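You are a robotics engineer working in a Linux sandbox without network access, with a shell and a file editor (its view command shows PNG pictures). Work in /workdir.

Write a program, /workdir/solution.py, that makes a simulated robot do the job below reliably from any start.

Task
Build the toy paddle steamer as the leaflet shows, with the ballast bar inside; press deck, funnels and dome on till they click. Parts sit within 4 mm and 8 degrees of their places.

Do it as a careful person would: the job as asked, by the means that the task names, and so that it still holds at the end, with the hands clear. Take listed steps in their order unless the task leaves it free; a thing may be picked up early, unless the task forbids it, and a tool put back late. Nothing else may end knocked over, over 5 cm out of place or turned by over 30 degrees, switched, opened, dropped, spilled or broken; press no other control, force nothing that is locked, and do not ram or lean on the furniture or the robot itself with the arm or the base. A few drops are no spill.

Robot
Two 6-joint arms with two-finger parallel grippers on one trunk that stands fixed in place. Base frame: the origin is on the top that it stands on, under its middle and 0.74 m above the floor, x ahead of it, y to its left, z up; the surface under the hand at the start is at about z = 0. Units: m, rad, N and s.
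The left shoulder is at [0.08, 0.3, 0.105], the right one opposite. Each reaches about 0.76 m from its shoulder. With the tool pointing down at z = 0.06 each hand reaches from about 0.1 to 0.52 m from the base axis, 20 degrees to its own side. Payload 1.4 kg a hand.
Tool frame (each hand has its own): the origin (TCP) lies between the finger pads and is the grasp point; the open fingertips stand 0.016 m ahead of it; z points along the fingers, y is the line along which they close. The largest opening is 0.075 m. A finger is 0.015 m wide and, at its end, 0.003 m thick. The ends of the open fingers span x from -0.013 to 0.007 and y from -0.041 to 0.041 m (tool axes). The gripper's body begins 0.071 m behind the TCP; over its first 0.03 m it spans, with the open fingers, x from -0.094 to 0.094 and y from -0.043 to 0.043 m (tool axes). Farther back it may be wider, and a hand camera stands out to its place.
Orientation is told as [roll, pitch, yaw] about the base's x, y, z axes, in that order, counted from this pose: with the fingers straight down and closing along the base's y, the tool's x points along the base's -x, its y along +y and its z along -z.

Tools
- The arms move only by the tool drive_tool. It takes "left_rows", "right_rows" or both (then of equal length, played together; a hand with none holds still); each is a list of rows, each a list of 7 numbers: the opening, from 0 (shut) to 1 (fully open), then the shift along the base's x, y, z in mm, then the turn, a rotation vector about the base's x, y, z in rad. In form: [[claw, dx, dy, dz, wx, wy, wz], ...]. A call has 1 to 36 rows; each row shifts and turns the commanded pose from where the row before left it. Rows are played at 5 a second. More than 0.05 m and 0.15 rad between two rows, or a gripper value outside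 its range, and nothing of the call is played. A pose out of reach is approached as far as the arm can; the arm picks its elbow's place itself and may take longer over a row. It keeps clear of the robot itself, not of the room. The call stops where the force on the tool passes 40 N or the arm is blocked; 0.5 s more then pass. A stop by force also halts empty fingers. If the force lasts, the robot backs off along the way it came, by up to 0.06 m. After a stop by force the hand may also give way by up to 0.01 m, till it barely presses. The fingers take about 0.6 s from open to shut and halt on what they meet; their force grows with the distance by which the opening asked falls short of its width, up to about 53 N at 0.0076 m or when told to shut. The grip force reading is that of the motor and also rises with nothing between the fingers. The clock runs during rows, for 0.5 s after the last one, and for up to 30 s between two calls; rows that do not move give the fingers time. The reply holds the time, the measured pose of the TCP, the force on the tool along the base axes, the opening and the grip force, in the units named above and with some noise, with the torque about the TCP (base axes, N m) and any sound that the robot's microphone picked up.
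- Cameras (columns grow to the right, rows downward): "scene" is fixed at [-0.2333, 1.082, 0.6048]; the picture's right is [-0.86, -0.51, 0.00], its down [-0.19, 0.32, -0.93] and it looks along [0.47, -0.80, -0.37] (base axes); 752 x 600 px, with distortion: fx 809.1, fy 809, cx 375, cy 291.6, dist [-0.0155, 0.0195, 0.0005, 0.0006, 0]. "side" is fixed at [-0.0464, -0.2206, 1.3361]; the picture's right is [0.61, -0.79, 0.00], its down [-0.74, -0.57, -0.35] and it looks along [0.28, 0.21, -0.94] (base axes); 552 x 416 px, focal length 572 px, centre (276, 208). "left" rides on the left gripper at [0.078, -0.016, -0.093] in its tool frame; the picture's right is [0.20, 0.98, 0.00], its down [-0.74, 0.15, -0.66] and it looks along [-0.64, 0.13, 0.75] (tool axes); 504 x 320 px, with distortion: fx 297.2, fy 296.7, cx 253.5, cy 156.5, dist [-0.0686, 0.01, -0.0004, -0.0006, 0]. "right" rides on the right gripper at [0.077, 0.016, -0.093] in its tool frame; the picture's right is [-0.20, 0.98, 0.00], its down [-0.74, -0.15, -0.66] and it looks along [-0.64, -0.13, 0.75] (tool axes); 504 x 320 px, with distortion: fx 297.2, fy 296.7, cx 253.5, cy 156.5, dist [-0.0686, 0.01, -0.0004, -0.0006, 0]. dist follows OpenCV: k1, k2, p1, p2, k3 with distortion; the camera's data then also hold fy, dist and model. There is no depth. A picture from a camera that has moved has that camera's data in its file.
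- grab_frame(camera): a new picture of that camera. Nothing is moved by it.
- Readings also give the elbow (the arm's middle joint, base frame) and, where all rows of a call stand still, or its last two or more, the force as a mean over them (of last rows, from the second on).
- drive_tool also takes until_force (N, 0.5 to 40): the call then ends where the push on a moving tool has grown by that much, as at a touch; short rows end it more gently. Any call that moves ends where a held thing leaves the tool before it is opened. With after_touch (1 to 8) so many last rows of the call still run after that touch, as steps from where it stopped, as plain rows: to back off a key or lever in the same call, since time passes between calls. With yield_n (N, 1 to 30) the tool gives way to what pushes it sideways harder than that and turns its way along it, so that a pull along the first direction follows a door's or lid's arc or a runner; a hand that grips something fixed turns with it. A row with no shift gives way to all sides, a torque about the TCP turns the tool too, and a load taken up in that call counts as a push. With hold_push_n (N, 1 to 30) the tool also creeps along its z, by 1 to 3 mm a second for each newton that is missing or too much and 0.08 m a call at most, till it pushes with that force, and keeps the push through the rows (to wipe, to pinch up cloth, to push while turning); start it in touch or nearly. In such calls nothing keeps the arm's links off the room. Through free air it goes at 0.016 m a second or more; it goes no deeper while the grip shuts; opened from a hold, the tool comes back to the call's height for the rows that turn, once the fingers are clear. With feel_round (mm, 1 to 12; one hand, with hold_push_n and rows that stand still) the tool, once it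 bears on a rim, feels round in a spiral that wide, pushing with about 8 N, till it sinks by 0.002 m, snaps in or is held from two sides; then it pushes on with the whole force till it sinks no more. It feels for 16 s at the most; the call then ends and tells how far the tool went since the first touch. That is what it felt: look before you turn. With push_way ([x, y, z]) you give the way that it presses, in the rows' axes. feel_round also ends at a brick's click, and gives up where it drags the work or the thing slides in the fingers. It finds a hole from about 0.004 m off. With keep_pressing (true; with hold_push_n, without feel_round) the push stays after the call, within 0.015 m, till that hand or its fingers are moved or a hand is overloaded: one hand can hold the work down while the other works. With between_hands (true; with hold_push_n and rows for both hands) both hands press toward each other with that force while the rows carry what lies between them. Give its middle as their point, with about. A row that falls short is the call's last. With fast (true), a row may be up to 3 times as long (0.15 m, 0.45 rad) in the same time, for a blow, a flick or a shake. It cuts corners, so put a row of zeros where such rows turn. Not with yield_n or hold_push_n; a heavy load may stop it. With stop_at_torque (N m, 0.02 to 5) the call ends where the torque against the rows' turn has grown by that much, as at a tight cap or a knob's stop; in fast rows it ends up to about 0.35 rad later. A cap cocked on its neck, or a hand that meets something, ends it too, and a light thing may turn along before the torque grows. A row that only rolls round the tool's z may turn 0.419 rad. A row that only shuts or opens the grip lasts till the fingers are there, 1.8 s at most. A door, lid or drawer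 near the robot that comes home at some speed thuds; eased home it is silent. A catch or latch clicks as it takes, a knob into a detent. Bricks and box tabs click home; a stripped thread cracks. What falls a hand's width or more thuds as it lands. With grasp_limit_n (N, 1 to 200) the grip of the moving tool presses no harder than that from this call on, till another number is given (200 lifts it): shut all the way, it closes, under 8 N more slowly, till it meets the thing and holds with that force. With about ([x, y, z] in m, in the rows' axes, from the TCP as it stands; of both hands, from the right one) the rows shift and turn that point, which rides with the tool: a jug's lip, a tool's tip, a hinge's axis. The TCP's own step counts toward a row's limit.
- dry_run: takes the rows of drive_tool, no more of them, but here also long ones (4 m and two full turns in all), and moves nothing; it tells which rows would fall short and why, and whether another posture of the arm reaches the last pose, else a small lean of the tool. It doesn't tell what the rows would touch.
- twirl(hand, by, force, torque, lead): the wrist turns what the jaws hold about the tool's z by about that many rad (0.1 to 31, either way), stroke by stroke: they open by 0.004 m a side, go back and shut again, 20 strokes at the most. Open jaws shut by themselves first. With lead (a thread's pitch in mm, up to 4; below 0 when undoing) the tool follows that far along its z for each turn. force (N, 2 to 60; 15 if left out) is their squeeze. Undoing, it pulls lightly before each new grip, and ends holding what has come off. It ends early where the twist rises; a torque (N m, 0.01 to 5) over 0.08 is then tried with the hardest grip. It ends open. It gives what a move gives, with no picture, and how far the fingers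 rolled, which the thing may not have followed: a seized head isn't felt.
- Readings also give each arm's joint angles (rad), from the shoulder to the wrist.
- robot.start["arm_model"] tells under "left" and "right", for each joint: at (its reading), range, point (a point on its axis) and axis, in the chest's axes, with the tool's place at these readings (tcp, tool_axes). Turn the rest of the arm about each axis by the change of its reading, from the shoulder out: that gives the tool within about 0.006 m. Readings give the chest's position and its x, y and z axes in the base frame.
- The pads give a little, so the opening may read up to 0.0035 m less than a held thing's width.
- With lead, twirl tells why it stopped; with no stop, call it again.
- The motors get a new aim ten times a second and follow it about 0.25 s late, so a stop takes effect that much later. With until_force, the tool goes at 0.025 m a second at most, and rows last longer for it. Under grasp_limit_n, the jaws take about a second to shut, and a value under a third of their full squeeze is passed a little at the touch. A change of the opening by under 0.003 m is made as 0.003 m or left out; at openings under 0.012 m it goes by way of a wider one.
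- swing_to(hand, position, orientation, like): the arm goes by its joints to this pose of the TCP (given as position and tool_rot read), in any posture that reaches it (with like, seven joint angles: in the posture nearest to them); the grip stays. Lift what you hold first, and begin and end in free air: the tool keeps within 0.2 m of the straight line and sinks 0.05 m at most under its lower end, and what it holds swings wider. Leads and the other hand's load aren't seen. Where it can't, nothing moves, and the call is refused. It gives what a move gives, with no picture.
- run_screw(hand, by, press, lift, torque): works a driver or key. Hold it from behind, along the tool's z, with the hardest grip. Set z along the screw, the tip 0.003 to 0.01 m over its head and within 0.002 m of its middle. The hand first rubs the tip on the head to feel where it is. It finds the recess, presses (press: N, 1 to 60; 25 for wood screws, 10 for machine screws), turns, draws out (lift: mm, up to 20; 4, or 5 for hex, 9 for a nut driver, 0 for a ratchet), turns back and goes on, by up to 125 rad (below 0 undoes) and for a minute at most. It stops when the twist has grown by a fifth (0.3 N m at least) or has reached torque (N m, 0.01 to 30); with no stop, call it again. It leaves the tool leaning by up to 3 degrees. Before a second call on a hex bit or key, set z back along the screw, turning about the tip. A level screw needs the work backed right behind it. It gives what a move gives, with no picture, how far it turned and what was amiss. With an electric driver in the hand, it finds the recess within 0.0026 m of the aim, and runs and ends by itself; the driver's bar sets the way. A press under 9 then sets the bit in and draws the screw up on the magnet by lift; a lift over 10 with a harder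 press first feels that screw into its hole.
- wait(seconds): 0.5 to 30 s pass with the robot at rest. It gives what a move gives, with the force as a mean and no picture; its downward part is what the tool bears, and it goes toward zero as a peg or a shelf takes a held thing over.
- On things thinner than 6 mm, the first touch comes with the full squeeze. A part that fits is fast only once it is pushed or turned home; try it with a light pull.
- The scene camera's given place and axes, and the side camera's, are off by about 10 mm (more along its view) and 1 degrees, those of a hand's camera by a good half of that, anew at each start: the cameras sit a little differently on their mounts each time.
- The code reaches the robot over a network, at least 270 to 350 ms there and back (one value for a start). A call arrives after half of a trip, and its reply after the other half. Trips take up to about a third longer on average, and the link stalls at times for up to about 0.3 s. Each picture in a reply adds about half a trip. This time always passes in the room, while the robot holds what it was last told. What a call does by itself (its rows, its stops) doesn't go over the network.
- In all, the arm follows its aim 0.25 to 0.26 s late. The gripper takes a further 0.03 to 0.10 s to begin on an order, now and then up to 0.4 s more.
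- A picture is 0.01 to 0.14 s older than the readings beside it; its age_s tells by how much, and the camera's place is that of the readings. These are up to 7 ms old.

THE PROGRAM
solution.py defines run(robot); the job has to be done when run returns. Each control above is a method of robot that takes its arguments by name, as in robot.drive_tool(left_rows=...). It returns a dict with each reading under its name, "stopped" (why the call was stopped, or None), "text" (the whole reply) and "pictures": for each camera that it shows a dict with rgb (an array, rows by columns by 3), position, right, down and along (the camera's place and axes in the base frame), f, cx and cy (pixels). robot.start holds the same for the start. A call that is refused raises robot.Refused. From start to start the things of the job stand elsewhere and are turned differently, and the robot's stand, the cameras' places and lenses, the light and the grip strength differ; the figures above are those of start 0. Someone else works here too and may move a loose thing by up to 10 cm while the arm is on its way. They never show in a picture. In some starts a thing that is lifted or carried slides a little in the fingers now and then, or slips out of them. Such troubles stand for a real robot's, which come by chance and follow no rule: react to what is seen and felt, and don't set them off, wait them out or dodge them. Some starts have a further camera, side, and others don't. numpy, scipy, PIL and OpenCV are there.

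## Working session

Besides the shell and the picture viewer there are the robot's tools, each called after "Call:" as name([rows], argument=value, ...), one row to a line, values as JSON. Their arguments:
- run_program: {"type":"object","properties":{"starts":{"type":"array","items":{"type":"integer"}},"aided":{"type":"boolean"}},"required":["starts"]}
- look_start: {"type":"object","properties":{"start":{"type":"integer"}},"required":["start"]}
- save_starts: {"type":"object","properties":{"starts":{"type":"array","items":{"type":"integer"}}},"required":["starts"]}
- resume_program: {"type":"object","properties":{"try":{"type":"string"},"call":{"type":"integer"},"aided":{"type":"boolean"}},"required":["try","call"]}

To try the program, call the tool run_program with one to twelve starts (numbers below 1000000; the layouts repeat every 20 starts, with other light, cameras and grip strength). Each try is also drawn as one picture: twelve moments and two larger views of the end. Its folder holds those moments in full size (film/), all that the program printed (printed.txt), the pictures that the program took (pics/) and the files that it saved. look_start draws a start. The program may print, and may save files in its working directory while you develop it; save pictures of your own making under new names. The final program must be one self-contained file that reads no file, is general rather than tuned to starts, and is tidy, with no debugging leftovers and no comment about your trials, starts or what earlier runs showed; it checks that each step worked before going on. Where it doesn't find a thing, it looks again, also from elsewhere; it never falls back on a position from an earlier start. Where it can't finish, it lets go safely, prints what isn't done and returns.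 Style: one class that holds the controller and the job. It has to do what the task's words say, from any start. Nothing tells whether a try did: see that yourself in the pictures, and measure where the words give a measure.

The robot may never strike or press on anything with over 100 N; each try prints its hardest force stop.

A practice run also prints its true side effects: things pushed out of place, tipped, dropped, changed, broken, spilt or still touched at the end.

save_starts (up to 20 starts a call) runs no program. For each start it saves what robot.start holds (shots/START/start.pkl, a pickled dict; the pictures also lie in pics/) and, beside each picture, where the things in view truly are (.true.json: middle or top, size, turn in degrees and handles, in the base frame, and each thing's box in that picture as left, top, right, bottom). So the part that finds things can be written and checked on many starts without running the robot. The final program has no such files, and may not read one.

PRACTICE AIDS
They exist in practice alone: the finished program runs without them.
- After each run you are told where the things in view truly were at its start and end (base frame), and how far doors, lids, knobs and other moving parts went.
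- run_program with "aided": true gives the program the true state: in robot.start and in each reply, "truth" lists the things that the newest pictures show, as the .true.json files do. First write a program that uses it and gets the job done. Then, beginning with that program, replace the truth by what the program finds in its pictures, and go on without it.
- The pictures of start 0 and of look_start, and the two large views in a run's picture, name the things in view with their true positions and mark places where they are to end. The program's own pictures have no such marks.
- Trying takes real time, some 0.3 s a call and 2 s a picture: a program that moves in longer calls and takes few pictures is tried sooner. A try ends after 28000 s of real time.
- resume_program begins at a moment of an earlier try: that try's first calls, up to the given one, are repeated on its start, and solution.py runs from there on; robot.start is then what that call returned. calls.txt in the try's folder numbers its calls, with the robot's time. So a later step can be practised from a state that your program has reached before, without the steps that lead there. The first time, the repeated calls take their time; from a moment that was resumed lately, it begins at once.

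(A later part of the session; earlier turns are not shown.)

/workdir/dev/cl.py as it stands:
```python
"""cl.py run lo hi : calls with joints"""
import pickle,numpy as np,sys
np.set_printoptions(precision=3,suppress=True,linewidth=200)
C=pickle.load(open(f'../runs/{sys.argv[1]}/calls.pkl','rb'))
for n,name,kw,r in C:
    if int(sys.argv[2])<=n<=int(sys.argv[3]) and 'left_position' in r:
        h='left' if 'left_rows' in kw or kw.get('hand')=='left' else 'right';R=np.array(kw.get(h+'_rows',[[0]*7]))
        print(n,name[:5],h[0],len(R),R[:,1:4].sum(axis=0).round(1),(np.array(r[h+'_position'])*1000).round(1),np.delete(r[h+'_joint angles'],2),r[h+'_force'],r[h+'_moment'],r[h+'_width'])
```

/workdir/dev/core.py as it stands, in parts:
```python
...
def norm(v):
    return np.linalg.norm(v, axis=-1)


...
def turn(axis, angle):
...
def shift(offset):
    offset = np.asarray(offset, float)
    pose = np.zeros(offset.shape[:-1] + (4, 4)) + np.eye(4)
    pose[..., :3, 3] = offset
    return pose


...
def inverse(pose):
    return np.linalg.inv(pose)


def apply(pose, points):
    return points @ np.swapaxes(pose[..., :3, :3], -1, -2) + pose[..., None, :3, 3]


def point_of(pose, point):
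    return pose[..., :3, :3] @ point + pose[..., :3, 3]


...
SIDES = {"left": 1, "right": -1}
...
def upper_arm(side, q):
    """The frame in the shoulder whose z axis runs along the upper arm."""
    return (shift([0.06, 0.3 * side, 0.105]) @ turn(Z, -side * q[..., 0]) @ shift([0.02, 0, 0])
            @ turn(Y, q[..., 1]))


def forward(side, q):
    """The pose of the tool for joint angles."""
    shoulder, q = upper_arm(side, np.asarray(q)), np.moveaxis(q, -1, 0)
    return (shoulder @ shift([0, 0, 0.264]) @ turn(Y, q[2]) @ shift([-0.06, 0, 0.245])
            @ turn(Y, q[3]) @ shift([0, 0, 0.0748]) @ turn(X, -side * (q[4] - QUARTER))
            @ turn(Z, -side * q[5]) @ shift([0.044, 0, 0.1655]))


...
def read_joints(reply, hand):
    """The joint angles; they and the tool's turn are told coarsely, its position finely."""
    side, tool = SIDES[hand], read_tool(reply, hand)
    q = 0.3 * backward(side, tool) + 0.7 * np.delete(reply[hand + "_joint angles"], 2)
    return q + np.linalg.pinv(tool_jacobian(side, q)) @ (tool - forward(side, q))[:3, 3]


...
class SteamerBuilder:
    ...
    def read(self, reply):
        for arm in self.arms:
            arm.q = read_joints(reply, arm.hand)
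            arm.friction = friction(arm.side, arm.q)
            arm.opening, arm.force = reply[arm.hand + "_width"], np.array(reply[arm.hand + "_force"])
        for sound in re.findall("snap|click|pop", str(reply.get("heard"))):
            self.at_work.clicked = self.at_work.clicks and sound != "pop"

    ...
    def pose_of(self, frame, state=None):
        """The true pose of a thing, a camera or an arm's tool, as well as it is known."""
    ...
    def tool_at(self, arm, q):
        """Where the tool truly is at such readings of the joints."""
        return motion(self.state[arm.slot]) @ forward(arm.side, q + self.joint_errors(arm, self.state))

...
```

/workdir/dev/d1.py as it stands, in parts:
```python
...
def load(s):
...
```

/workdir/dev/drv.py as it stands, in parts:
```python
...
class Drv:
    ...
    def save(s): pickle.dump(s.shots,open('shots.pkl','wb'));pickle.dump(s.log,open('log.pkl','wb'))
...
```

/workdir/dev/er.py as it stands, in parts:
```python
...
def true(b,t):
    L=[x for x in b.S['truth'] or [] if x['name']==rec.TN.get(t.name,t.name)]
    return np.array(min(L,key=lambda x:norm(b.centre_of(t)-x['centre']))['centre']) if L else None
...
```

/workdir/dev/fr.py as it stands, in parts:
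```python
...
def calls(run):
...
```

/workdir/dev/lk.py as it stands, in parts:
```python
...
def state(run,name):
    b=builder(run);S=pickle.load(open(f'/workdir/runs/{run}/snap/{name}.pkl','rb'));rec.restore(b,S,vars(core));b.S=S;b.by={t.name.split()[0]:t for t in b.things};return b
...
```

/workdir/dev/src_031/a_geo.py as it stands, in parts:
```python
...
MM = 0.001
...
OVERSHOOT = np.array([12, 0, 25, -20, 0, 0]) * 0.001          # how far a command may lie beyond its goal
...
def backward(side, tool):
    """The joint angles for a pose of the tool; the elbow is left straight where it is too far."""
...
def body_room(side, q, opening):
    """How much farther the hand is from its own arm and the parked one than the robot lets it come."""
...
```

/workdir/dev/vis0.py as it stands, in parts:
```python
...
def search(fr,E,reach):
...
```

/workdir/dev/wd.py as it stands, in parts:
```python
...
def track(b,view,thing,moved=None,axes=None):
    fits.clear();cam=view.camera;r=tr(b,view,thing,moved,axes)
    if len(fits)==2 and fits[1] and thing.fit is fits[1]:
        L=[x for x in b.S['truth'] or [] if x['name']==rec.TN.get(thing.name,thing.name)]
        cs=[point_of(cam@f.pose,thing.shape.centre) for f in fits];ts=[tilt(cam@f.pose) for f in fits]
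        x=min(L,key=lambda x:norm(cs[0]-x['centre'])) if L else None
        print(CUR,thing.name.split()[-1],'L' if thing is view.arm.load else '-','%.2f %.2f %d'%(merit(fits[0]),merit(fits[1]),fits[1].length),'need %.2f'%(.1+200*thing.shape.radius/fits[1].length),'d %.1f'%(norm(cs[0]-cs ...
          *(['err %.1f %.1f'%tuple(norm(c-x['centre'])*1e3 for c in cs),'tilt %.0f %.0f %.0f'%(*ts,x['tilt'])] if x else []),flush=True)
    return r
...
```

```bash
cd /workdir/dev; export OMP_NUM_THREADS=1; grep -c "leant" ../runs/0{24,25,26,28,29,30,31}_*/log.txt | grep -v ":0"; grep -B14 -A22 EXC ../runs/031_start171/log.txt | grep -e plan -e examine -e '!!' | cut -c1-200; grep "plan rear" ../runs/031_start171/log.txt | cut -c1-150; python cl.py 031_start171 426 438 | cut -c1-160; python - <<'E'
import pickle
C={c[0]:c for c in pickle.load(open('../runs/031_start171/calls.pkl','rb'))}
print(C[434][3]['text'][:1200])
E
S=.6 python lk.py 031_start171 427 430
```

```text
../runs/025_start92/log.txt:3
../runs/029_start126/log.txt:1
../runs/030_start152/log.txt:2
../runs/031_start166/log.txt:1
../runs/031_start171/log.txt:3
  examine rear funnel #423x7 True [385.6 -94.5  20. ] y63 t90 truth [384. -94.  20.] y63 t90 est-true [ 1.6 -0.5  0. ]
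 plan rear funnel #425x2 right cost 6.80 w22 tilt 25 stop None [3s]
   !! 432 None ['the right forearm leant on something, up to 5 N']
   !! 433 None ['the right forearm leant on something, up to 6 N']
   !! 434 stopped in row 6 (right hand): the arm was blocked; the commanded pose is now the measured one ['the right forearm leant on something, up to 21 N', 'stops so far: 1', 'stopped in row 6 (righ
   !! 435 None ['stops so far: 1']
   !! 436 None ['stops so far: 1']
   !! 437 None ['stops so far: 1']
   !! 438 None ['stops so far: 1']
   !! 439 None ['stops so far: 1']
   !! 441 None ['stops so far: 1']
   !! 444 None ['stops so far: 1']
  examine rear funnel #445x6 True [385.6 -95.   20. ] y63 t90 truth [384. -94.  20.] y63 t90 est-true [ 1.6 -1.  -0. ]
   !! 447 None ['stops so far: 1']
   !! 449 None ['stops so far: 1']
   !! 451 None ['stops so far: 1']
 plan rear funnel #425x2 right cost 6.80 w22 tilt 25 stop None [3s]
 plan rear funnel #468x2 right cost 7.90 w22 tilt 0 stop (array([ 396.9, -369. ,   20. ]), np.float64(0.0)) [4s]
 plan rear funnel #494 right cost 2.59 w22 tilt 40 stop None
426 drive r 16 [ 112.1  344.8 -214.5] [ 392.8 -108.8   59.7] [0.297 0.623 1.36  1.213 1.183 0.593] [0.4, -0.9, 2.0] [-0.11, -0.01, 0.04] 0.0319
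428 drive r 3 [ 4.9 -8.  11.6] [ 392.  -109.6   56.1] [0.295 0.62  1.382 1.196 1.187 0.611] [8.3, 1.9, 0.4] [0.09, 0.05, 0.05] 0.0319
429 drive r 11 [-12.3  19.6 -39.1] [389.7 -98.   35.7] [0.321 0.625 1.454 1.089 1.183 0.644] [2.1, -1.1, 3.9] [-0.12, -0.03, 0.1] 0.0319
431 drive r 6 [-1.8  0.3  0.7] [387.8 -94.6  37.1] [0.321 0.625 1.457 1.089 1.155 0.644] [-5.6, -1.8, 2.2] [-0.09, -0.11, 0.02] 0.0319
432 drive r 6 [ 2.2  1.4 -2.2] [388.3 -94.   37.5] [0.319 0.625 1.457 1.086 1.148 0.646] [-8.3, -2.5, 1.6] [-0.09, -0.03, 0.06] 0.0319
433 drive r 6 [-2.5 -4.1 -2.9] [387.9 -94.7  37.4] [0.318 0.627 1.457 1.089 1.148 0.644] [-7.7, -2.4, 2.8] [-0.04, -0.09, -0.05] 0.0319
434 drive r 6 [ 1.9  3.6 -0.6] [387.2 -93.6  33. ] [0.319 0.641 1.456 1.089 1.143 0.646] [1.7, 0.1, -0.2] [0.07, 0.03, 0.03] 0.0319
435 drive l 3 [4.6 3.9 2.7] [278.4 447.6 254.6] [-0.599 -0.195  1.496  1.349  1.566  0.   ] [-1.4, -1.0, -5.1] [0.01, -0.06, -0.12] 0.075
436 swing l 1 [0 0 0] [278.4 447.5 254.6] [-0.597 -0.195  1.496  1.349  1.567  0.003] [-3.8, -0.5, -5.1] [-0.03, -0.03, -0.09] 0.075
437 drive r 9 [  8.1 -18.9  34.3] [ 390.4 -108.3   55.7] [0.298 0.616 1.389 1.19  1.185 0.614] [0.1, 1.8, -4.0] [0.09, -0.04, -0.07] 0.0319
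438 drive r 16 [-127.8 -334.7  185.8] [ 274.6 -447.3  259.7] [-0.609 -0.213  1.492  1.354  1.559 -0.005] [3.2, -0.3, 3.8] [0.06, -0.15, -0.06] 0.0319
427 hull:0.74/6/218 deck:0.60/6/32 funnel:0.83/2/120 funnel:0.87/3/131
430 hull:0.62/2/263 !deck:0.13/8/11 funnel:0.85/2/145 funnel:0.85/4/173Traceback (most recent call last):
  File "<stdin>", line 3, in <module>
KeyError: 'text'
```

View /workdir/v/a.png

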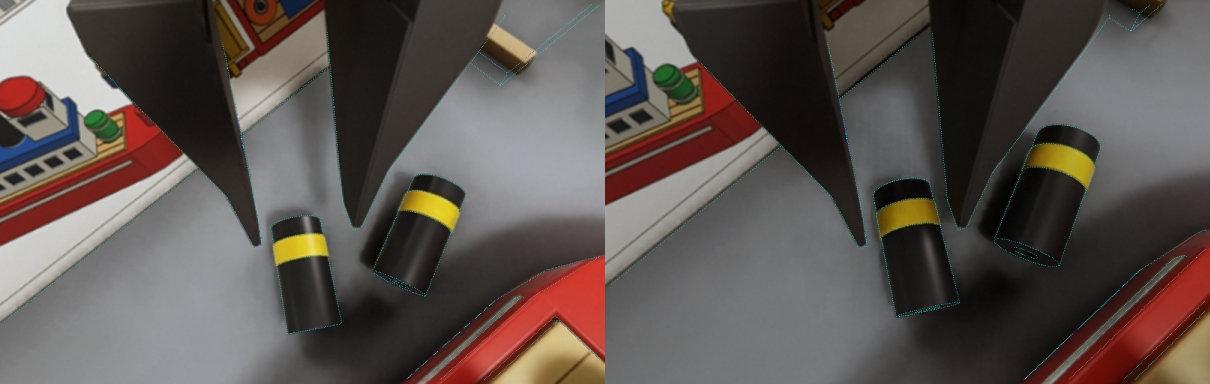

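```bash
cd /workdir/dev; export OMP_NUM_THREADS=1; cat > lean.py <<'E'
from lk import *
import re,glob
np.set_printoptions(precision=0,suppress=True,linewidth=170)
for f in sorted(glob.glob('../runs/0[23]*/log.txt')):
    run=f.split('/')[2];txt=open(f).read()
    if run<'023':continue
    ms=list(re.finditer(r"!! (\d+) .*the (left|right) ([a-z ]+) leant on ([a-z ]+), up to (\d+)",txt))
    if not ms:continue
    C={c[0]:c for c in pickle.load(open(f.replace('log.txt','calls.pkl'),'rb'))}
    for m in ms[:3]:
        n=int(m[1]);hand=m[2];q=np.delete(C[n][3][hand+'_joint angles'],2);T=forward(SIDES[hand],q)
        ctx=re.findall(r'> (\w+ [a-z ]*)',txt[:m.start()])[-1]
        print(run[:3],run[9:],n,hand,m[3],m[4],m[5],ctx,'tcp',T[:3,3]*1000,'wrist',point_of(T,[-0.044,0,-0.1655])*1000,'rear',point_of(T,[-0.094,0,-0.075])*1000,'cam',point_of(T,[.078,0,-.093])*1000,'q',np.round(q,2).tolist(),'F',np.array(C[n][3][hand+'_force']))
E
python lean.py; grep -n "def fence_off" -A32 ../src/f_find.py; python - <<'E'
import json,glob
for s in (11,12,6):
    for f in glob.glob('/workdir/shots/%d/pics/*scene*.true.json'%s)+glob.glob('/workdir/shots/%d/*scene*.true.json'%s):
        d=json.load(open(f))
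        for t in (d if isinstance(d,list) else d.get('things',[])):
            if 'leaf' in str(t) or 'brown' in str(t):print(s,str(t)[:260])
E
```

```text
023 72 150 left forearm something 5 pick_up deck  tcp [482. 325.  62.] wrist [473. 250. 216.] rear [464. 220. 117.] cam [496. 382. 168.] q [0.12, 0.59, 1.35, 1.22, 1.77, -1.63] F [ 0. -1.  2.]
023 72 153 left forearm something 5 pick_up deck  tcp [481. 327.  63.] wrist [473. 249. 215.] rear [464. 220. 116.] cam [496. 381. 170.] q [0.12, 0.59, 1.35, 1.22, 1.79, -1.63] F [ 7. -1.  2.]
023 79 420 right forearm something 6 pick_up front funnel  tcp [382.  65.  41.] wrist [470.  -6. 170.] rear [490.  23.  72.] cam [337.  39. 151.] q [0.62, 1.08, 0.67, 1.4, 1.06, 0.83] F [3. 2. 0.]
025 92 146 left forearm something 4 pick_up deck  tcp [481. 328.  65.] wrist [474. 250. 217.] rear [464. 222. 118.] cam [496. 383. 172.] q [0.12, 0.6, 1.34, 1.24, 1.79, -1.63] F [ 1. -1. -1.]
025 92 149 left forearm something 5 pick_up deck  tcp [481. 327.  64.] wrist [474. 248. 216.] rear [464. 220. 117.] cam [496. 381. 172.] q [0.12, 0.6, 1.34, 1.24, 1.79, -1.63] F [ 1.  0. -0.]
025 92 150 left forearm something 4 pick_up deck  tcp [481. 327.  64.] wrist [474. 248. 216.] rear [464. 220. 116.] cam [496. 381. 172.] q [0.13, 0.6, 1.34, 1.24, 1.79, -1.63] F [ 1. -1. -0.]
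029 126 379 left upper arm something 6 carry left  tcp [331. 249. 157.] wrist [343. 361. 287.] rear [364. 361. 186.] cam [300. 226. 272.] q [-0.21, 0.09, 1.75, 1.38, 1.11, 0.97] F [-5. -2. -3.]
030 152 163 left forearm something 7 pick_up deck  tcp [480. 325.  59.] wrist [472. 252. 213.] rear [462. 220. 115.] cam [496. 383. 164.] q [0.12, 0.59, 1.36, 1.22, 1.76, -1.65] F [ 4. -2.  2.]
030 152 172 left forearm something 4 pick_up deck  tcp [481. 328.  61.] wrist [472. 251. 214.] rear [462. 222. 115.] cam [496. 383. 168.] q [0.12, 0.59, 1.36, 1.22, 1.78, -1.65] F [-2.  0. -2.]
031 166 306 left upper arm something 6 carry left  tcp [327. 249. 156.] wrist [340. 357. 288.] rear [360. 360. 186.] cam [297. 223. 270.] q [-0.2, 0.07, 1.76, 1.38, 1.13, 0.99] F [-5. -2. -3.]
031 171 432 right forearm something 5 pick_up rear funnel  tcp [389. -94.  38.] wrist [ 455. -170.  177.] rear [ 487. -149.   81.] cam [ 331. -109.  143.] q [0.32, 0.62, 1.46, 1.09, 1.15, 0.65] F [-8. -2.  2.]
031 171 433 right forearm something 6 pick_up rear funnel  tcp [388. -95.  37.] wrist [ 455. -170.  176.] rear [ 487. -149.   80.] cam [ 331. -109.  143.] q [0.32, 0.63, 1.46, 1.09, 1.15, 0.64] F [-8. -2.  3.]
031 171 434 right forearm something 21 pick_up rear funnel  tcp [387. -94.  33.] wrist [ 456. -169.  171.] rear [ 486. -149.   74.] cam [ 331. -108.  140.] q [0.32, 0.64, 1.46, 1.09, 1.14, 0.65] F [ 2.  0. -0.]
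102:    def fence_off(self):
103-        """Keeps the hands off the ends of the table beyond the kit, where other things lie."""
104-        points = np.vstack([apply(self.pose_of(thing), thing.shape.corners) for thing in self.known()])
105-        bank = np.vstack([box((0, 650), (65, 200), (0,)), box((0, 650), (125, 200), (80,))])
106-        banks = solid(*[(BLACK, (bank + [0, (side * points[:, 1]).max() / MM, 0]) * [1, side, 1])
107-                        for side in (1, -1)])
108-        self.fences.append(thinned(banks.points, 0.008))
109-
110-    # -----------------------------------------------------------------------------------------
111-    # Looking
112-    # -----------------------------------------------------------------------------------------
113-
114-    def centre_of(self, thing):
115-        return point_of(self.pose_of(thing), thing.shape.centre)
116-
117-    def aboard(self, thing):
118-        return thing is self.hull or (thing.local is not None and thing.parent is thing.carrier is not None)
119-
120-    def free_arms(self):
121-        return [arm for arm in self.arms if not arm.load]
122-
123-    def look(self, arm, skip=None):
124-        """Takes a picture with a hand's camera and matches the load, the boat and what lies near."""
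125-        picture = self.robot.grab_frame(camera=arm.hand)["pictures"][arm.hand]
126-        arm.q = backward(arm.side, read_camera(picture) @ inverse(arm.camera.local))
127-        view, tool = self.new_view(arm, picture), self.pose_of(arm)
128-        for thing in self.things:
129-            thing.seen = None
130-        if arm.load:
131-            self.put(arm.load, arm, tool @ arm.hold, IN_HAND, tool)
132-            arm.load.seen = self.track(view, arm.load, SLID, tool)
133-            if arm.load.seen is False and arm.opening < 0.01:
134-                arm.load.seen = self.track(view, arm.load, SWUNG)
11 {'name': 'paddle steamer leaflet', 'centre': [0.565, -0.07, 0.133], 'size': [0.42, 0.193, 0.265], 'yaw': -90.0, 'tilt': 0, 'foot_top_z': [0.0, 0.265], 'box': [306, 131, 539, 343]}
12 {'name': 'paddle steamer leaflet', 'centre': [0.565, 0.03, 0.133], 'size': [0.42, 0.193, 0.265], 'yaw': -90.0, 'tilt': 0, 'foot_top_z': [0.0, 0.265], 'box': [183, 180, 412, 388]}
6 {'name': 'paddle steamer leaflet', 'centre': [0.565, -0.02, 0.133], 'size': [0.42, 0.193, 0.265], 'yaw': -90.0, 'tilt': 0, 'foot_top_z': [0.0, 0.265], 'box': [-15, 127, 243, 436]}
```

```bash
cd /workdir; grep -n "leaflet" src/*.py | cut -c1-170; grep -n "def surroundings" -A12 src/*.py | cut -d- -f3- ; grep -n "def own_room" -A14 src/*.py | cut -d- -f3-;  grep -n "def clearance" -A16 src/*.py | cut -d- -f3-; sed -n '/^def body_room/,/^def /p' src/a_geo.py; python -c "
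from PIL import Image
a=Image.open('runs/031_start171/pics/000_scene.png');a.save('v/b.png')"
```

```text
src/c_kit.py:83:def leaflet_steps():
src/c_kit.py:84:    """The loose parts in the order in which the leaflet puts them on."""
src/e_filter.py:46:        self.parts = leaflet_steps()
src/f_find.py:74:        """Finds the grey work board, and the leaflet that leans back from its far edge."""
src/f_find.py:88:        self.leaflet = shift([0, sheet[votes.argmax(), 0, 1], 0]) @ leaning
src/f_find.py:89:        self.fixtures.append((solid((WHITE, box((0, 4), 215, (0, 305)))), self.leaflet))
src/f_find.py:92:        """Tells of places on the table whether they are in front of the robot and the leaflet."""
src/f_find.py:95:            foot = (self.pose_of(self.board) @ self.leaflet)[:3, 3]
src/i_job.py:380:        """Puts the parts on in the leaflet's order, till all are on or one has failed too often."""
src/g_move.py:148:    def surroundings(self, without=None):
        """A search tree of points on everything that a hand must not touch, but for the table."""
        points = [apply(pose, shape.points) for shape, pose in self.solids(without)]
        return cKDTree(np.vstack(points + self.fences), balanced_tree=False, compact_nodes=False)

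    def own_room(self, arm, tools, opening):
        """How much nearer the hand may come to the robot itself, by its readings as well as in truth."""
        return np.minimum(body_room(arm.side, self.readings_for(arm, tools) + OVERSHOOT, opening),
                          body_room(arm.side, backward(arm.side, tools), opening) + 0.004)

    def height_of(self, points):
        """How far points are above the board or the table."""
        return points[..., 2] - BOARD_TOP * (self.on_board(points) > -0.005)
src/g_move.py:153:    def own_room(self, arm, tools, opening):
        """How much nearer the hand may come to the robot itself, by its readings as well as in truth."""
        return np.minimum(body_room(arm.side, self.readings_for(arm, tools) + OVERSHOOT, opening),
                          body_room(arm.side, backward(arm.side, tools), opening) + 0.004)

    def height_of(self, points):
        """How far points are above the board or the table."""
        return points[..., 2] - BOARD_TOP * (self.on_board(points) > -0.005)

    def clearance(self, arm, tools, surroundings):
        """How near the hand and its load come to anything, for each pose of the tool."""
        opening = round(max(arm.opening, arm.claw * FULL_OPENING), 3)
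        centres, radii = hand_balls(opening)
        if arm.load:
            load = apply(arm.hold, thinned(arm.load.shape.points, 0.008))
src/g_move.py:162:    def clearance(self, arm, tools, surroundings):
        """How near the hand and its load come to anything, for each pose of the tool."""
        opening = round(max(arm.opening, arm.claw * FULL_OPENING), 3)
        centres, radii = hand_balls(opening)
        if arm.load:
            load = apply(arm.hold, thinned(arm.load.shape.points, 0.008))
            centres, radii = np.vstack([centres, load]), np.r_[radii, np.full(len(load), 0.002)]
        placed = apply(tools, centres)
        near = np.minimum(surroundings.query(placed, eps=0.1, distance_upper_bound=0.1)[0], self.height_of(placed))
        return np.minimum((near - radii).min(axis=-1), self.own_room(arm, tools, opening) + 0.008)

    def route(self, arm, goal):
        """Postures that lead up as far as is needed to clear everything, and on across and down."""
        surroundings = self.surroundings(arm.load)
        ends = [self.pose_of(arm), self.tool_at(arm, goal)]
        routes = []
        for drawn_in, height in product((0, 0.5, 1), np.arange(0.03, 0.3, 0.025)):
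def body_room(side, q, opening):
    """How much farther the hand is from its own arm and the parked one than the robot lets it come."""
    def off_axis(points, length):
        return norm(points - np.clip(points[..., 2:], 0, length) * [0, 0, 1])

    centres, radii = [values[:-1] for values in hand_balls(opening)]
    placed, rooms = apply(forward(side, q), centres * [1, side, 1]), []
    for whose, angles, margin in [(side, q, 0.012), (-side, PARKED, 0.035)]:
        foot, arm = placed - [0.06, 0.3 * whose, 0], apply(inverse(upper_arm(whose, angles)), placed)
        rooms += [distances - radius - margin for distances, radius in
                  [(off_axis(foot, 0.06), 0.06), (norm(arm), 0.042), (off_axis(arm, 0.264), 0.03)]]
    return (np.min(rooms, axis=0) - radii).min(axis=-1)


def tool_jacobian(side, q):
```

View /workdir/v/b.png

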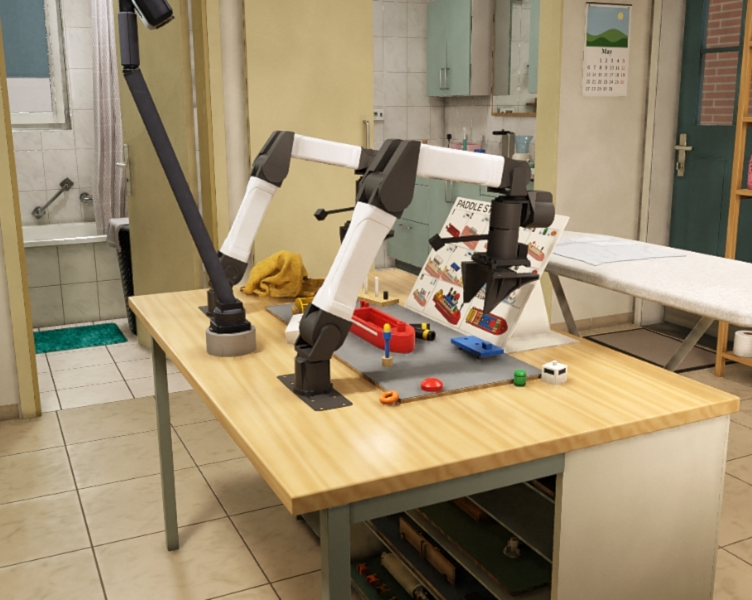

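```bash
cd /workdir/dev; export OMP_NUM_THREADS=1; sed -n 73,90p ../src/f_find.py; cat > lean2.py <<'E'
from lk import *
import re,glob,os
np.set_printoptions(precision=0,suppress=True,linewidth=170)
R=[]
for f in sorted(glob.glob('../runs/0[23]*/log.txt')):
    run=f.split('/')[2];txt=open(f).read()
    if run<'025' or run[:3] in('026','027'):continue
    lean={int(m[1]) for m in re.finditer(r"!! (\d+) .*forearm leant",txt)}
    C={c[0]:c for c in pickle.load(open(f.replace('log.txt','calls.pkl'),'rb'))}
    m=re.search(r'plan cabin #(\d+)(?:x(\d+))?',txt)
    try:b=state(run,'plan_%d'%(int(m[1])-int(m[2] or 1)))
    except Exception as e:continue
    L=inverse(b.pose_of(b.board)@b.leaflet)
    for arm in b.arms:
        ns=[n for n in C if arm.hand+'_joint angles' in C[n][3]];q=np.array([np.delete(C[n][3][arm.hand+'_joint angles'],2) for n in ns])
        W=b.tool_at(arm,q)@shift([-.044,0,-.1655])@turn(Z,arm.side*q[:,5])
        def d(p):
            p=apply(L,point_of(W,p));return norm(p-np.clip(p,[0,-.21,0],[.004,.21,.3]))
        D=d([-.06,0,0]);k=D.argmin()
        R.append((D[k]*1000,d([0,0,0])[k]*1000,run,arm.hand,ns[k],[round(D[ns.index(n)]*1000) for n in lean if n in ns]))
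for r in sorted(R)[:16]:print('%.0f %.0f'%r[:2],*r[2:])
E
python lean2.py; python cl.py 031_start166 296 308 | cut -c1-150; grep -B12 -A2 leant ../runs/031_start166/log.txt | grep -v look | cut -c1-160
```

```text
    def find_furniture(self, views):
        """Finds the grey work board, and the leaflet that leans back from its far edge."""
        cell = 0.004
        floor = np.moveaxis(np.mgrid[0.1:0.7:cell, -0.7:0.7:cell, BOARD_TOP:1][..., 0], 0, -1)
        grey = self.mosaic(views, floor, lambda view: (view.paints[WOOD] < 0.4) - 0.5)
        votes = cv2.blur(grey, tuple((2 * BOARD_HALF[::-1] / cell).astype(int)),
                         borderType=cv2.BORDER_CONSTANT)
        board = shift(floor.reshape(-1, 3)[votes.argmax()] * [1, 1, 0])
        self.put(self.board, None, board, np.array([5, 5, 0.1, 0.3, 0.3, 15]) * 0.001)

        leaning = shift([BOARD_HALF[0] + 0.003, 0, 0]) @ turn(Y, 0.47)
        sheet = np.moveaxis(np.mgrid[0:1, -0.6:0.6:cell, 0.03:0.15:cell][:, 0], 0, -1)
        printed = self.mosaic(views, apply(board @ leaning, sheet), lambda view: cv2.dilate(
            np.float32(view.edges.max(axis=0) > 0.8), np.ones((15, 15))) - 0.55)
        votes = np.convolve(printed.mean(axis=1), np.ones(int(0.42 / cell)), "same")
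        self.leaflet = shift([0, sheet[votes.argmax(), 0, 1], 0]) @ leaning
        self.fixtures.append((solid((WHITE, box((0, 4), 215, (0, 305)))), self.leaflet))

27 81 031_start171 right 435 [31, 30, 27]
27 83 030_start152 left 163 [27, 28]
28 84 029_start132 left 199 []
29 84 025_start92 left 150 [30, 29, 29]
37 90 031_start160 left 481 []
41 84 031_start164 left 482 []
45 88 029_start124 left 654 []
45 103 025_start91 right 451 []
45 103 029_start131 right 598 []
45 94 031_start167 right 459 []
56 97 025_start95 right 386 []
59 102 030_start142 right 474 []
59 112 029_start127 right 611 []
63 100 029_start128 left 484 []
67 105 031_start170 right 641 []
67 120 029_start126 left 614 []
296 drive l 20 [-102.1 -195.3 -174.5] [179.2 247.9  90.1] [ 0.846  0.117  2.128  1.487  1.784 -0.476] [1.7, 0.5, 1.3] [-0.07, -0.05, 0.1] 0.075
298 drive l 3 [ 11.7 -12.3  -3.4] [182.3 246.6  88.6] [ 0.85   0.12   2.124  1.478  1.792 -0.485] [-3.6, 4.1, 0.3] [0.03, 0.03, 0.08] 0.0591
299 drive l 15 [-11.1  25.7 -36.9] [175.5 264.2  53.6] [ 0.817  0.124  2.276  1.314  1.805 -0.518] [-1.1, -1.8, 1.9] [-0.04, 0.03, 0.08] 0.0591
301 drive l 5 [-0.3 -4.8 -2.3] [175.9 263.1  51.6] [ 0.817  0.131  2.276  1.306  1.801 -0.517] [-1.5, 0.4, 1.9] [0.02, 0.07, 0.07] 0.0591
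302 drive l 4 [-1.6  0.6  3.2] [175.3 263.7  51.2] [ 0.817  0.136  2.278  1.307  1.801 -0.518] [0.5, -2.1, -1.9] [0.01, -0.01, 0.06] 0.0591
303 drive l 4 [-0.6  0.6 -0.4] [175.3 263.8  51.6] [ 0.819  0.136  2.278  1.309  1.803 -0.518] [-0.7, -1.1, 0.7] [0.02, 0.01, 0.0] 0.0591
304 drive l 2 [0. 0. 0.] [175.6 264.5  52.3] [ 0.817  0.136  2.278  1.311  1.806 -0.518] [0.4, -1.9, -0.1] [0.06, 0.05, 0.01] 0.0456
305 drive l 20 [-5.7  7.9 58.5] [174.9 266.9 106.5] [ 0.806 -0.066  2.178  1.508  1.803 -0.531] [3.2, -2.4, 0.1] [-0.06, -0.09, 0.0] 0.0456
306 drive l 36 [167.3 -23.6  50.7] [327.6 248.6 155.6] [-0.201  0.07   1.765  1.377  1.131  0.99 ] [-4.9, -2.1, -3.3] [0.14, 0.08, -0.05] 0.0456
307 drive l 12 [  27.9   27.1 -116.2] [364.  280.4  47.5] [-0.349  0.278  2.028  0.942  1.021  1.227] [-1.2, 0.7, 1.9] [0.13, 0.06, -0.04] 0.0456
  examine cabin #293x6 True [145.1 295.2  21.3] y99 t11 truth [148. 295.  20.] y99 t11 est-true [-2.9  0.2  1.3]
  plan cabin #295x2 left cost 10.19 w48 tilt 28 stop (array([362. , 250. ,   9.1]), np.float64(1.0))
 plan cabin #295x2 left cost 10.19 w48 tilt 28 stop (array([362. , 250. ,   9.1]), np.float64(1.0)) [2s]
 > pick_up cabin #295 t=622
  glide left #298 miss [ 0.1  0.  -0.3 -2.8 -6.3 -3.5] F[-3.6  4.1  0.3] w59.1
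  glide left #299 miss [-1.3 -0.1 -0.5 -5.5 -5.  -9.5] F[-1.1 -1.8  1.9] w59.1
  line_up left 0.001 #303x3 miss [  0.1  -0.7  -0.   -0.5  -0.2 -11.1]
  set_opening left 0 #304 F[ 0.4 -1.9 -0.1] w45.6 g46
  glide left #305 miss [  1.7   0.    0.6 -79.9 -65.3   1. ] F[ 3.2 -2.4  0.1] w45.6
 > carry left #305 t=645
   !! 306 None ['the left upper arm leant on something, up to 6 N']
 > set_down left #307 t=657
```

```bash
cd /workdir/dev; export OMP_NUM_THREADS=1; sed -n '/def route/,$p' ../src/g_move.py; sed -n '/^def posture/,/^def /p' ../src/a_geo.py; grep -n "clearance(\|awkwardness(" ../src/*.py | cut -c1-140; python - <<'E'
from lk import *
np.set_printoptions(precision=2,suppress=True,linewidth=170)
for run,pl,n in [('031_start166',293,306),('029_start126',None,379)]:
    if not pl:continue
    C={c[0]:c for c in pickle.load(open('../runs/%s/calls.pkl'%run,'rb'))}
    b=state(run,'plan_%d'%pl);arm=b.arms[0];print(b.state[arm.slot]*1000)
    q0=np.delete(C[n-1][3]['left_joint angles'],2);T=forward(1,q0)
    for k,r in enumerate(C[n][2]['left_rows'][:20]):
        T=T.copy();T[:3,3]+=np.array(r[1:4])*MM;T[:3,:3]=Rotation.from_rotvec(r[4:]).as_matrix()@T[:3,:3]
        q=backward(1,T);t=b.tool_at(arm,q)
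        if k%2==0:print(k,T[:3,3]*1000,q,'%.0f %.0f'%(body_room(1,q+OVERSHOOT,.046)*1000,body_room(1,backward(1,t),.046)*1000+4))
E
```

```text
    def route(self, arm, goal):
        """Postures that lead up as far as is needed to clear everything, and on across and down."""
        surroundings = self.surroundings(arm.load)
        ends = [self.pose_of(arm), self.tool_at(arm, goal)]
        routes = []
        for drawn_in, height in product((0, 0.5, 1), np.arange(0.03, 0.3, 0.025)):
            rises = [np.unique(np.linspace(0, max(height - end[2, 3], 0), 4)) for end in ends]
            up, down = [[self.posture_for(arm, tool) for tool in lifted(end, rise)]
                        for end, rise in zip(ends, rises)]
            tops = np.array([up[-1], down[-1]])
            across = [tops[0], *(tops + drawn_in * (PARKED - tops) * [0, 1, 1, 1, 1, 0]), tops[1]]
            room = min(self.clearance(arm, self.tool_at(arm, subdivided(across, 0.06)), surroundings).min(),
                       self.own_room(arm, self.tool_at(arm, np.array(up + down)), 0.05).min() + 0.018)
            routes.append((room, up[1:], across[1:3] * bool(drawn_in) + down[::-1]))
            if room > 0.018:
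                break
        return max(routes, key=lambda route: route[0])[1:]

    def make_room_for(self, arm):
        for other in self.arms:
            if other is not arm and norm(other.q - PARKED) > 0.2:
                self.travel(other, PARKED)

    def travel(self, arm, goal, opening=None):
        """Goes to a posture by a free way, after the other arm has been parked."""
        if goal is not PARKED:
            self.make_room_for(arm)
        arm.sticking /= 2
        claw = arm.claw
        arm.claw = new_claw = claw if opening is None or arm.load else opening / FULL_OPENING
        up, onward = self.route(arm, goal)
        if up and new_claw != claw:
            arm.claw = claw
            self.follow(arm, up, rest=0)
            up, arm.claw = [], new_claw
        self.follow(arm, up + onward, pace=0.7 if arm.load else 1.0, rest=2)
        if not arm.in_step or np.abs(arm.q - goal).max() > 0.05:
            self.fall_in_step(arm)

def posture(side, tool):
    """Joint angles for a pose; where the wrist cannot turn so far, the position comes first."""
    q = backward(side, tool)
    for _ in range(6):
        q = q.clip(JOINT_LOW + 0.025, JOINT_HIGH - 0.025)
        miss = tool[:3, 3] - forward(side, q)[:3, 3]
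        if norm(miss) < 0.00005:
            break
        slopes = tool_jacobian(side, q)[:, :3]
        q[:3] += np.linalg.solve(slopes.T @ slopes + 0.0005 * np.eye(3), slopes.T @ miss)
    return q.clip(JOINT_LOW, JOINT_HIGH)


def dipped(side, q, depth):
../src/f_find.py:172:                    + 20 * ramp(self.clearance(arm, tools, surroundings), 0.025, 0.005)
../src/g_move.py:162:    def clearance(self, arm, tools, surroundings):
../src/g_move.py:184:            room = min(self.clearance(arm, self.tool_at(arm, subdivided(across, 0.06)), surroundings).min(),
../src/h_plan.py:16:    def awkwardness(self, arm, tools, widths, rise, surroundings, seating=None):
../src/h_plan.py:60:        costs = [self.awkwardness(arm, tools, part.grasps.widths, rise, surroundings, seating)
../src/i_job.py:75:        costs = (self.awkwardness(arm, lifted(tools, low), widths, high, self.surroundings(part), carrier and part)
../src/i_job.py:86:        room = np.minimum(self.clearance(arm, above, self.surroundings(part)), 0.008)
../src/i_job.py:242:        costs = np.array([self.awkwardness(arm, placed, widths, HOVER, self.surroundings(), part)
[-34.13   5.38  -0.64   4.77  -2.31  -0.01]
0 [177.04 264.45 113.67] [ 0.81 -0.15  2.17  1.5   1.8  -0.53] 22 14
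2 [179.64 261.75 130.37] [ 0.81 -0.31  2.15  1.5   1.8  -0.53] 28 18
4 [180.34 262.55 145.17] [ 0.8  -0.44  2.13  1.49  1.8  -0.54] 32 21
6 [180.24 263.45 163.77] [ 0.79 -0.58  2.1   1.49  1.8  -0.55] 40 26
8 [179.34 261.25 173.67] [ 0.76 -0.62  2.07  1.48  1.78 -0.49] 42 27
10 [179.94 254.65 170.97] [ 0.69 -0.57  2.05  1.47  1.73 -0.37] 33 25
12 [182.34 247.45 168.57] [ 0.63 -0.52  2.02  1.46  1.68 -0.25] 27 28
14 [186.54 240.05 166.57] [ 0.56 -0.46  2.    1.45  1.63 -0.13] 28 35
16 [192.84 232.75 164.87] [ 0.49 -0.41  1.97  1.44  1.59 -0.02] 34 45
18 [201.24 225.85 163.47] [ 0.42 -0.36  1.95  1.43  1.54  0.1 ] 45 59
```

```bash
cd /workdir/dev; export OMP_NUM_THREADS=1; python - <<'E'
from lk import *
import glob
from PIL import Image
Image.open('../runs/031_start166/pics/000_scene.png').save('../v/b.png')
R=[]
for f in sorted(glob.glob('../runs/0[23]*/calls.pkl')):
    run=f.split('/')[2]
    if run<'023':continue
    try:C=pickle.load(open(f,'rb'))
    except Exception:continue
    best={}
    for a,c in zip(C,C[1:]):
        for hand,side in SIDES.items():
            if c[1].startswith('drive') and hand+'_rows' in c[2] and hand+'_joint angles' in c[3]:
                T=forward(side,np.delete(c[3][hand+'_joint angles'],2));Ts=[T]
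                for r in c[2][hand+'_rows'][::-1]:
                    T=T.copy();T[:3,3]-=np.array(r[1:4])*MM;T[:3,:3]=Rotation.from_rotvec(r[4:]).as_matrix().T@T[:3,:3];Ts.append(T)
                q=backward(side,np.array(Ts));k=q[:,1].argmin()
                if q[k,1]<best.get(hand,(9,))[0]:best[hand]=(q[k,1],run,hand,c[0],(point_of(upper_arm(side,q[k]),[0,0,.264])*1000).round().tolist())
    R+=best.values()
for r in sorted(R)[:26]:print('%.2f'%r[0],r[1][9:],int(r[1][9:])%20,*r[2:])
print(np.percentile([r[0] for r in R],[25,50,75]))
E
```

```text
-1.01 124 4 left 660 [-109.0, 413.0, 246.0]
-0.96 146 6 right 200 [-19.0, -479.0, 257.0]
-0.95 66 6 left 1361 [-33.0, 471.0, 259.0]
-0.94 130 10 left 262 [-132.0, 318.0, 262.0]
-0.91 123 3 right 32 [10.0, -481.0, 268.0]
-0.90 143 3 right 32 [8.0, -479.0, 269.0]
-0.90 170 10 left 262 [-125.0, 321.0, 269.0]
-0.90 161 1 left 1141 [-105.0, 386.0, 270.0]
-0.89 166 6 right 32 [10.0, -479.0, 270.0]
-0.89 126 6 right 32 [-4.0, -474.0, 271.0]
-0.89 83 3 right 28 [10.0, -478.0, 272.0]
-0.88 168 8 right 32 [-12.0, -470.0, 272.0]
-0.88 167 7 right 561 [-5.0, -472.0, 272.0]
-0.88 165 5 right 34 [-23.0, -463.0, 274.0]
-0.88 158 18 left 25 [-31.0, 459.0, 274.0]
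-0.87 159 19 right 32 [-8.0, -469.0, 275.0]
-0.87 88 8 right 28 [-6.0, -470.0, 275.0]
-0.87 86 6 right 186 [-6.0, -470.0, 275.0]
-0.87 154 14 left 25 [-30.0, 458.0, 275.0]
-0.87 164 4 left 532 [-100.0, 386.0, 275.0]
-0.86 108 8 right 28 [-17.0, -463.0, 277.0]
-0.86 119 19 left 330 [-72.0, 422.0, 277.0]
-0.85 121 1 left 226 [-100.0, 381.0, 279.0]
-0.85 128 8 right 32 [-16.0, -462.0, 279.0]
-0.85 127 7 right 563 [-4.0, -466.0, 280.0]
-0.84 95 15 left 328 [-114.0, 267.0, 281.0]
[-0.82 -0.71 -0.56]
```

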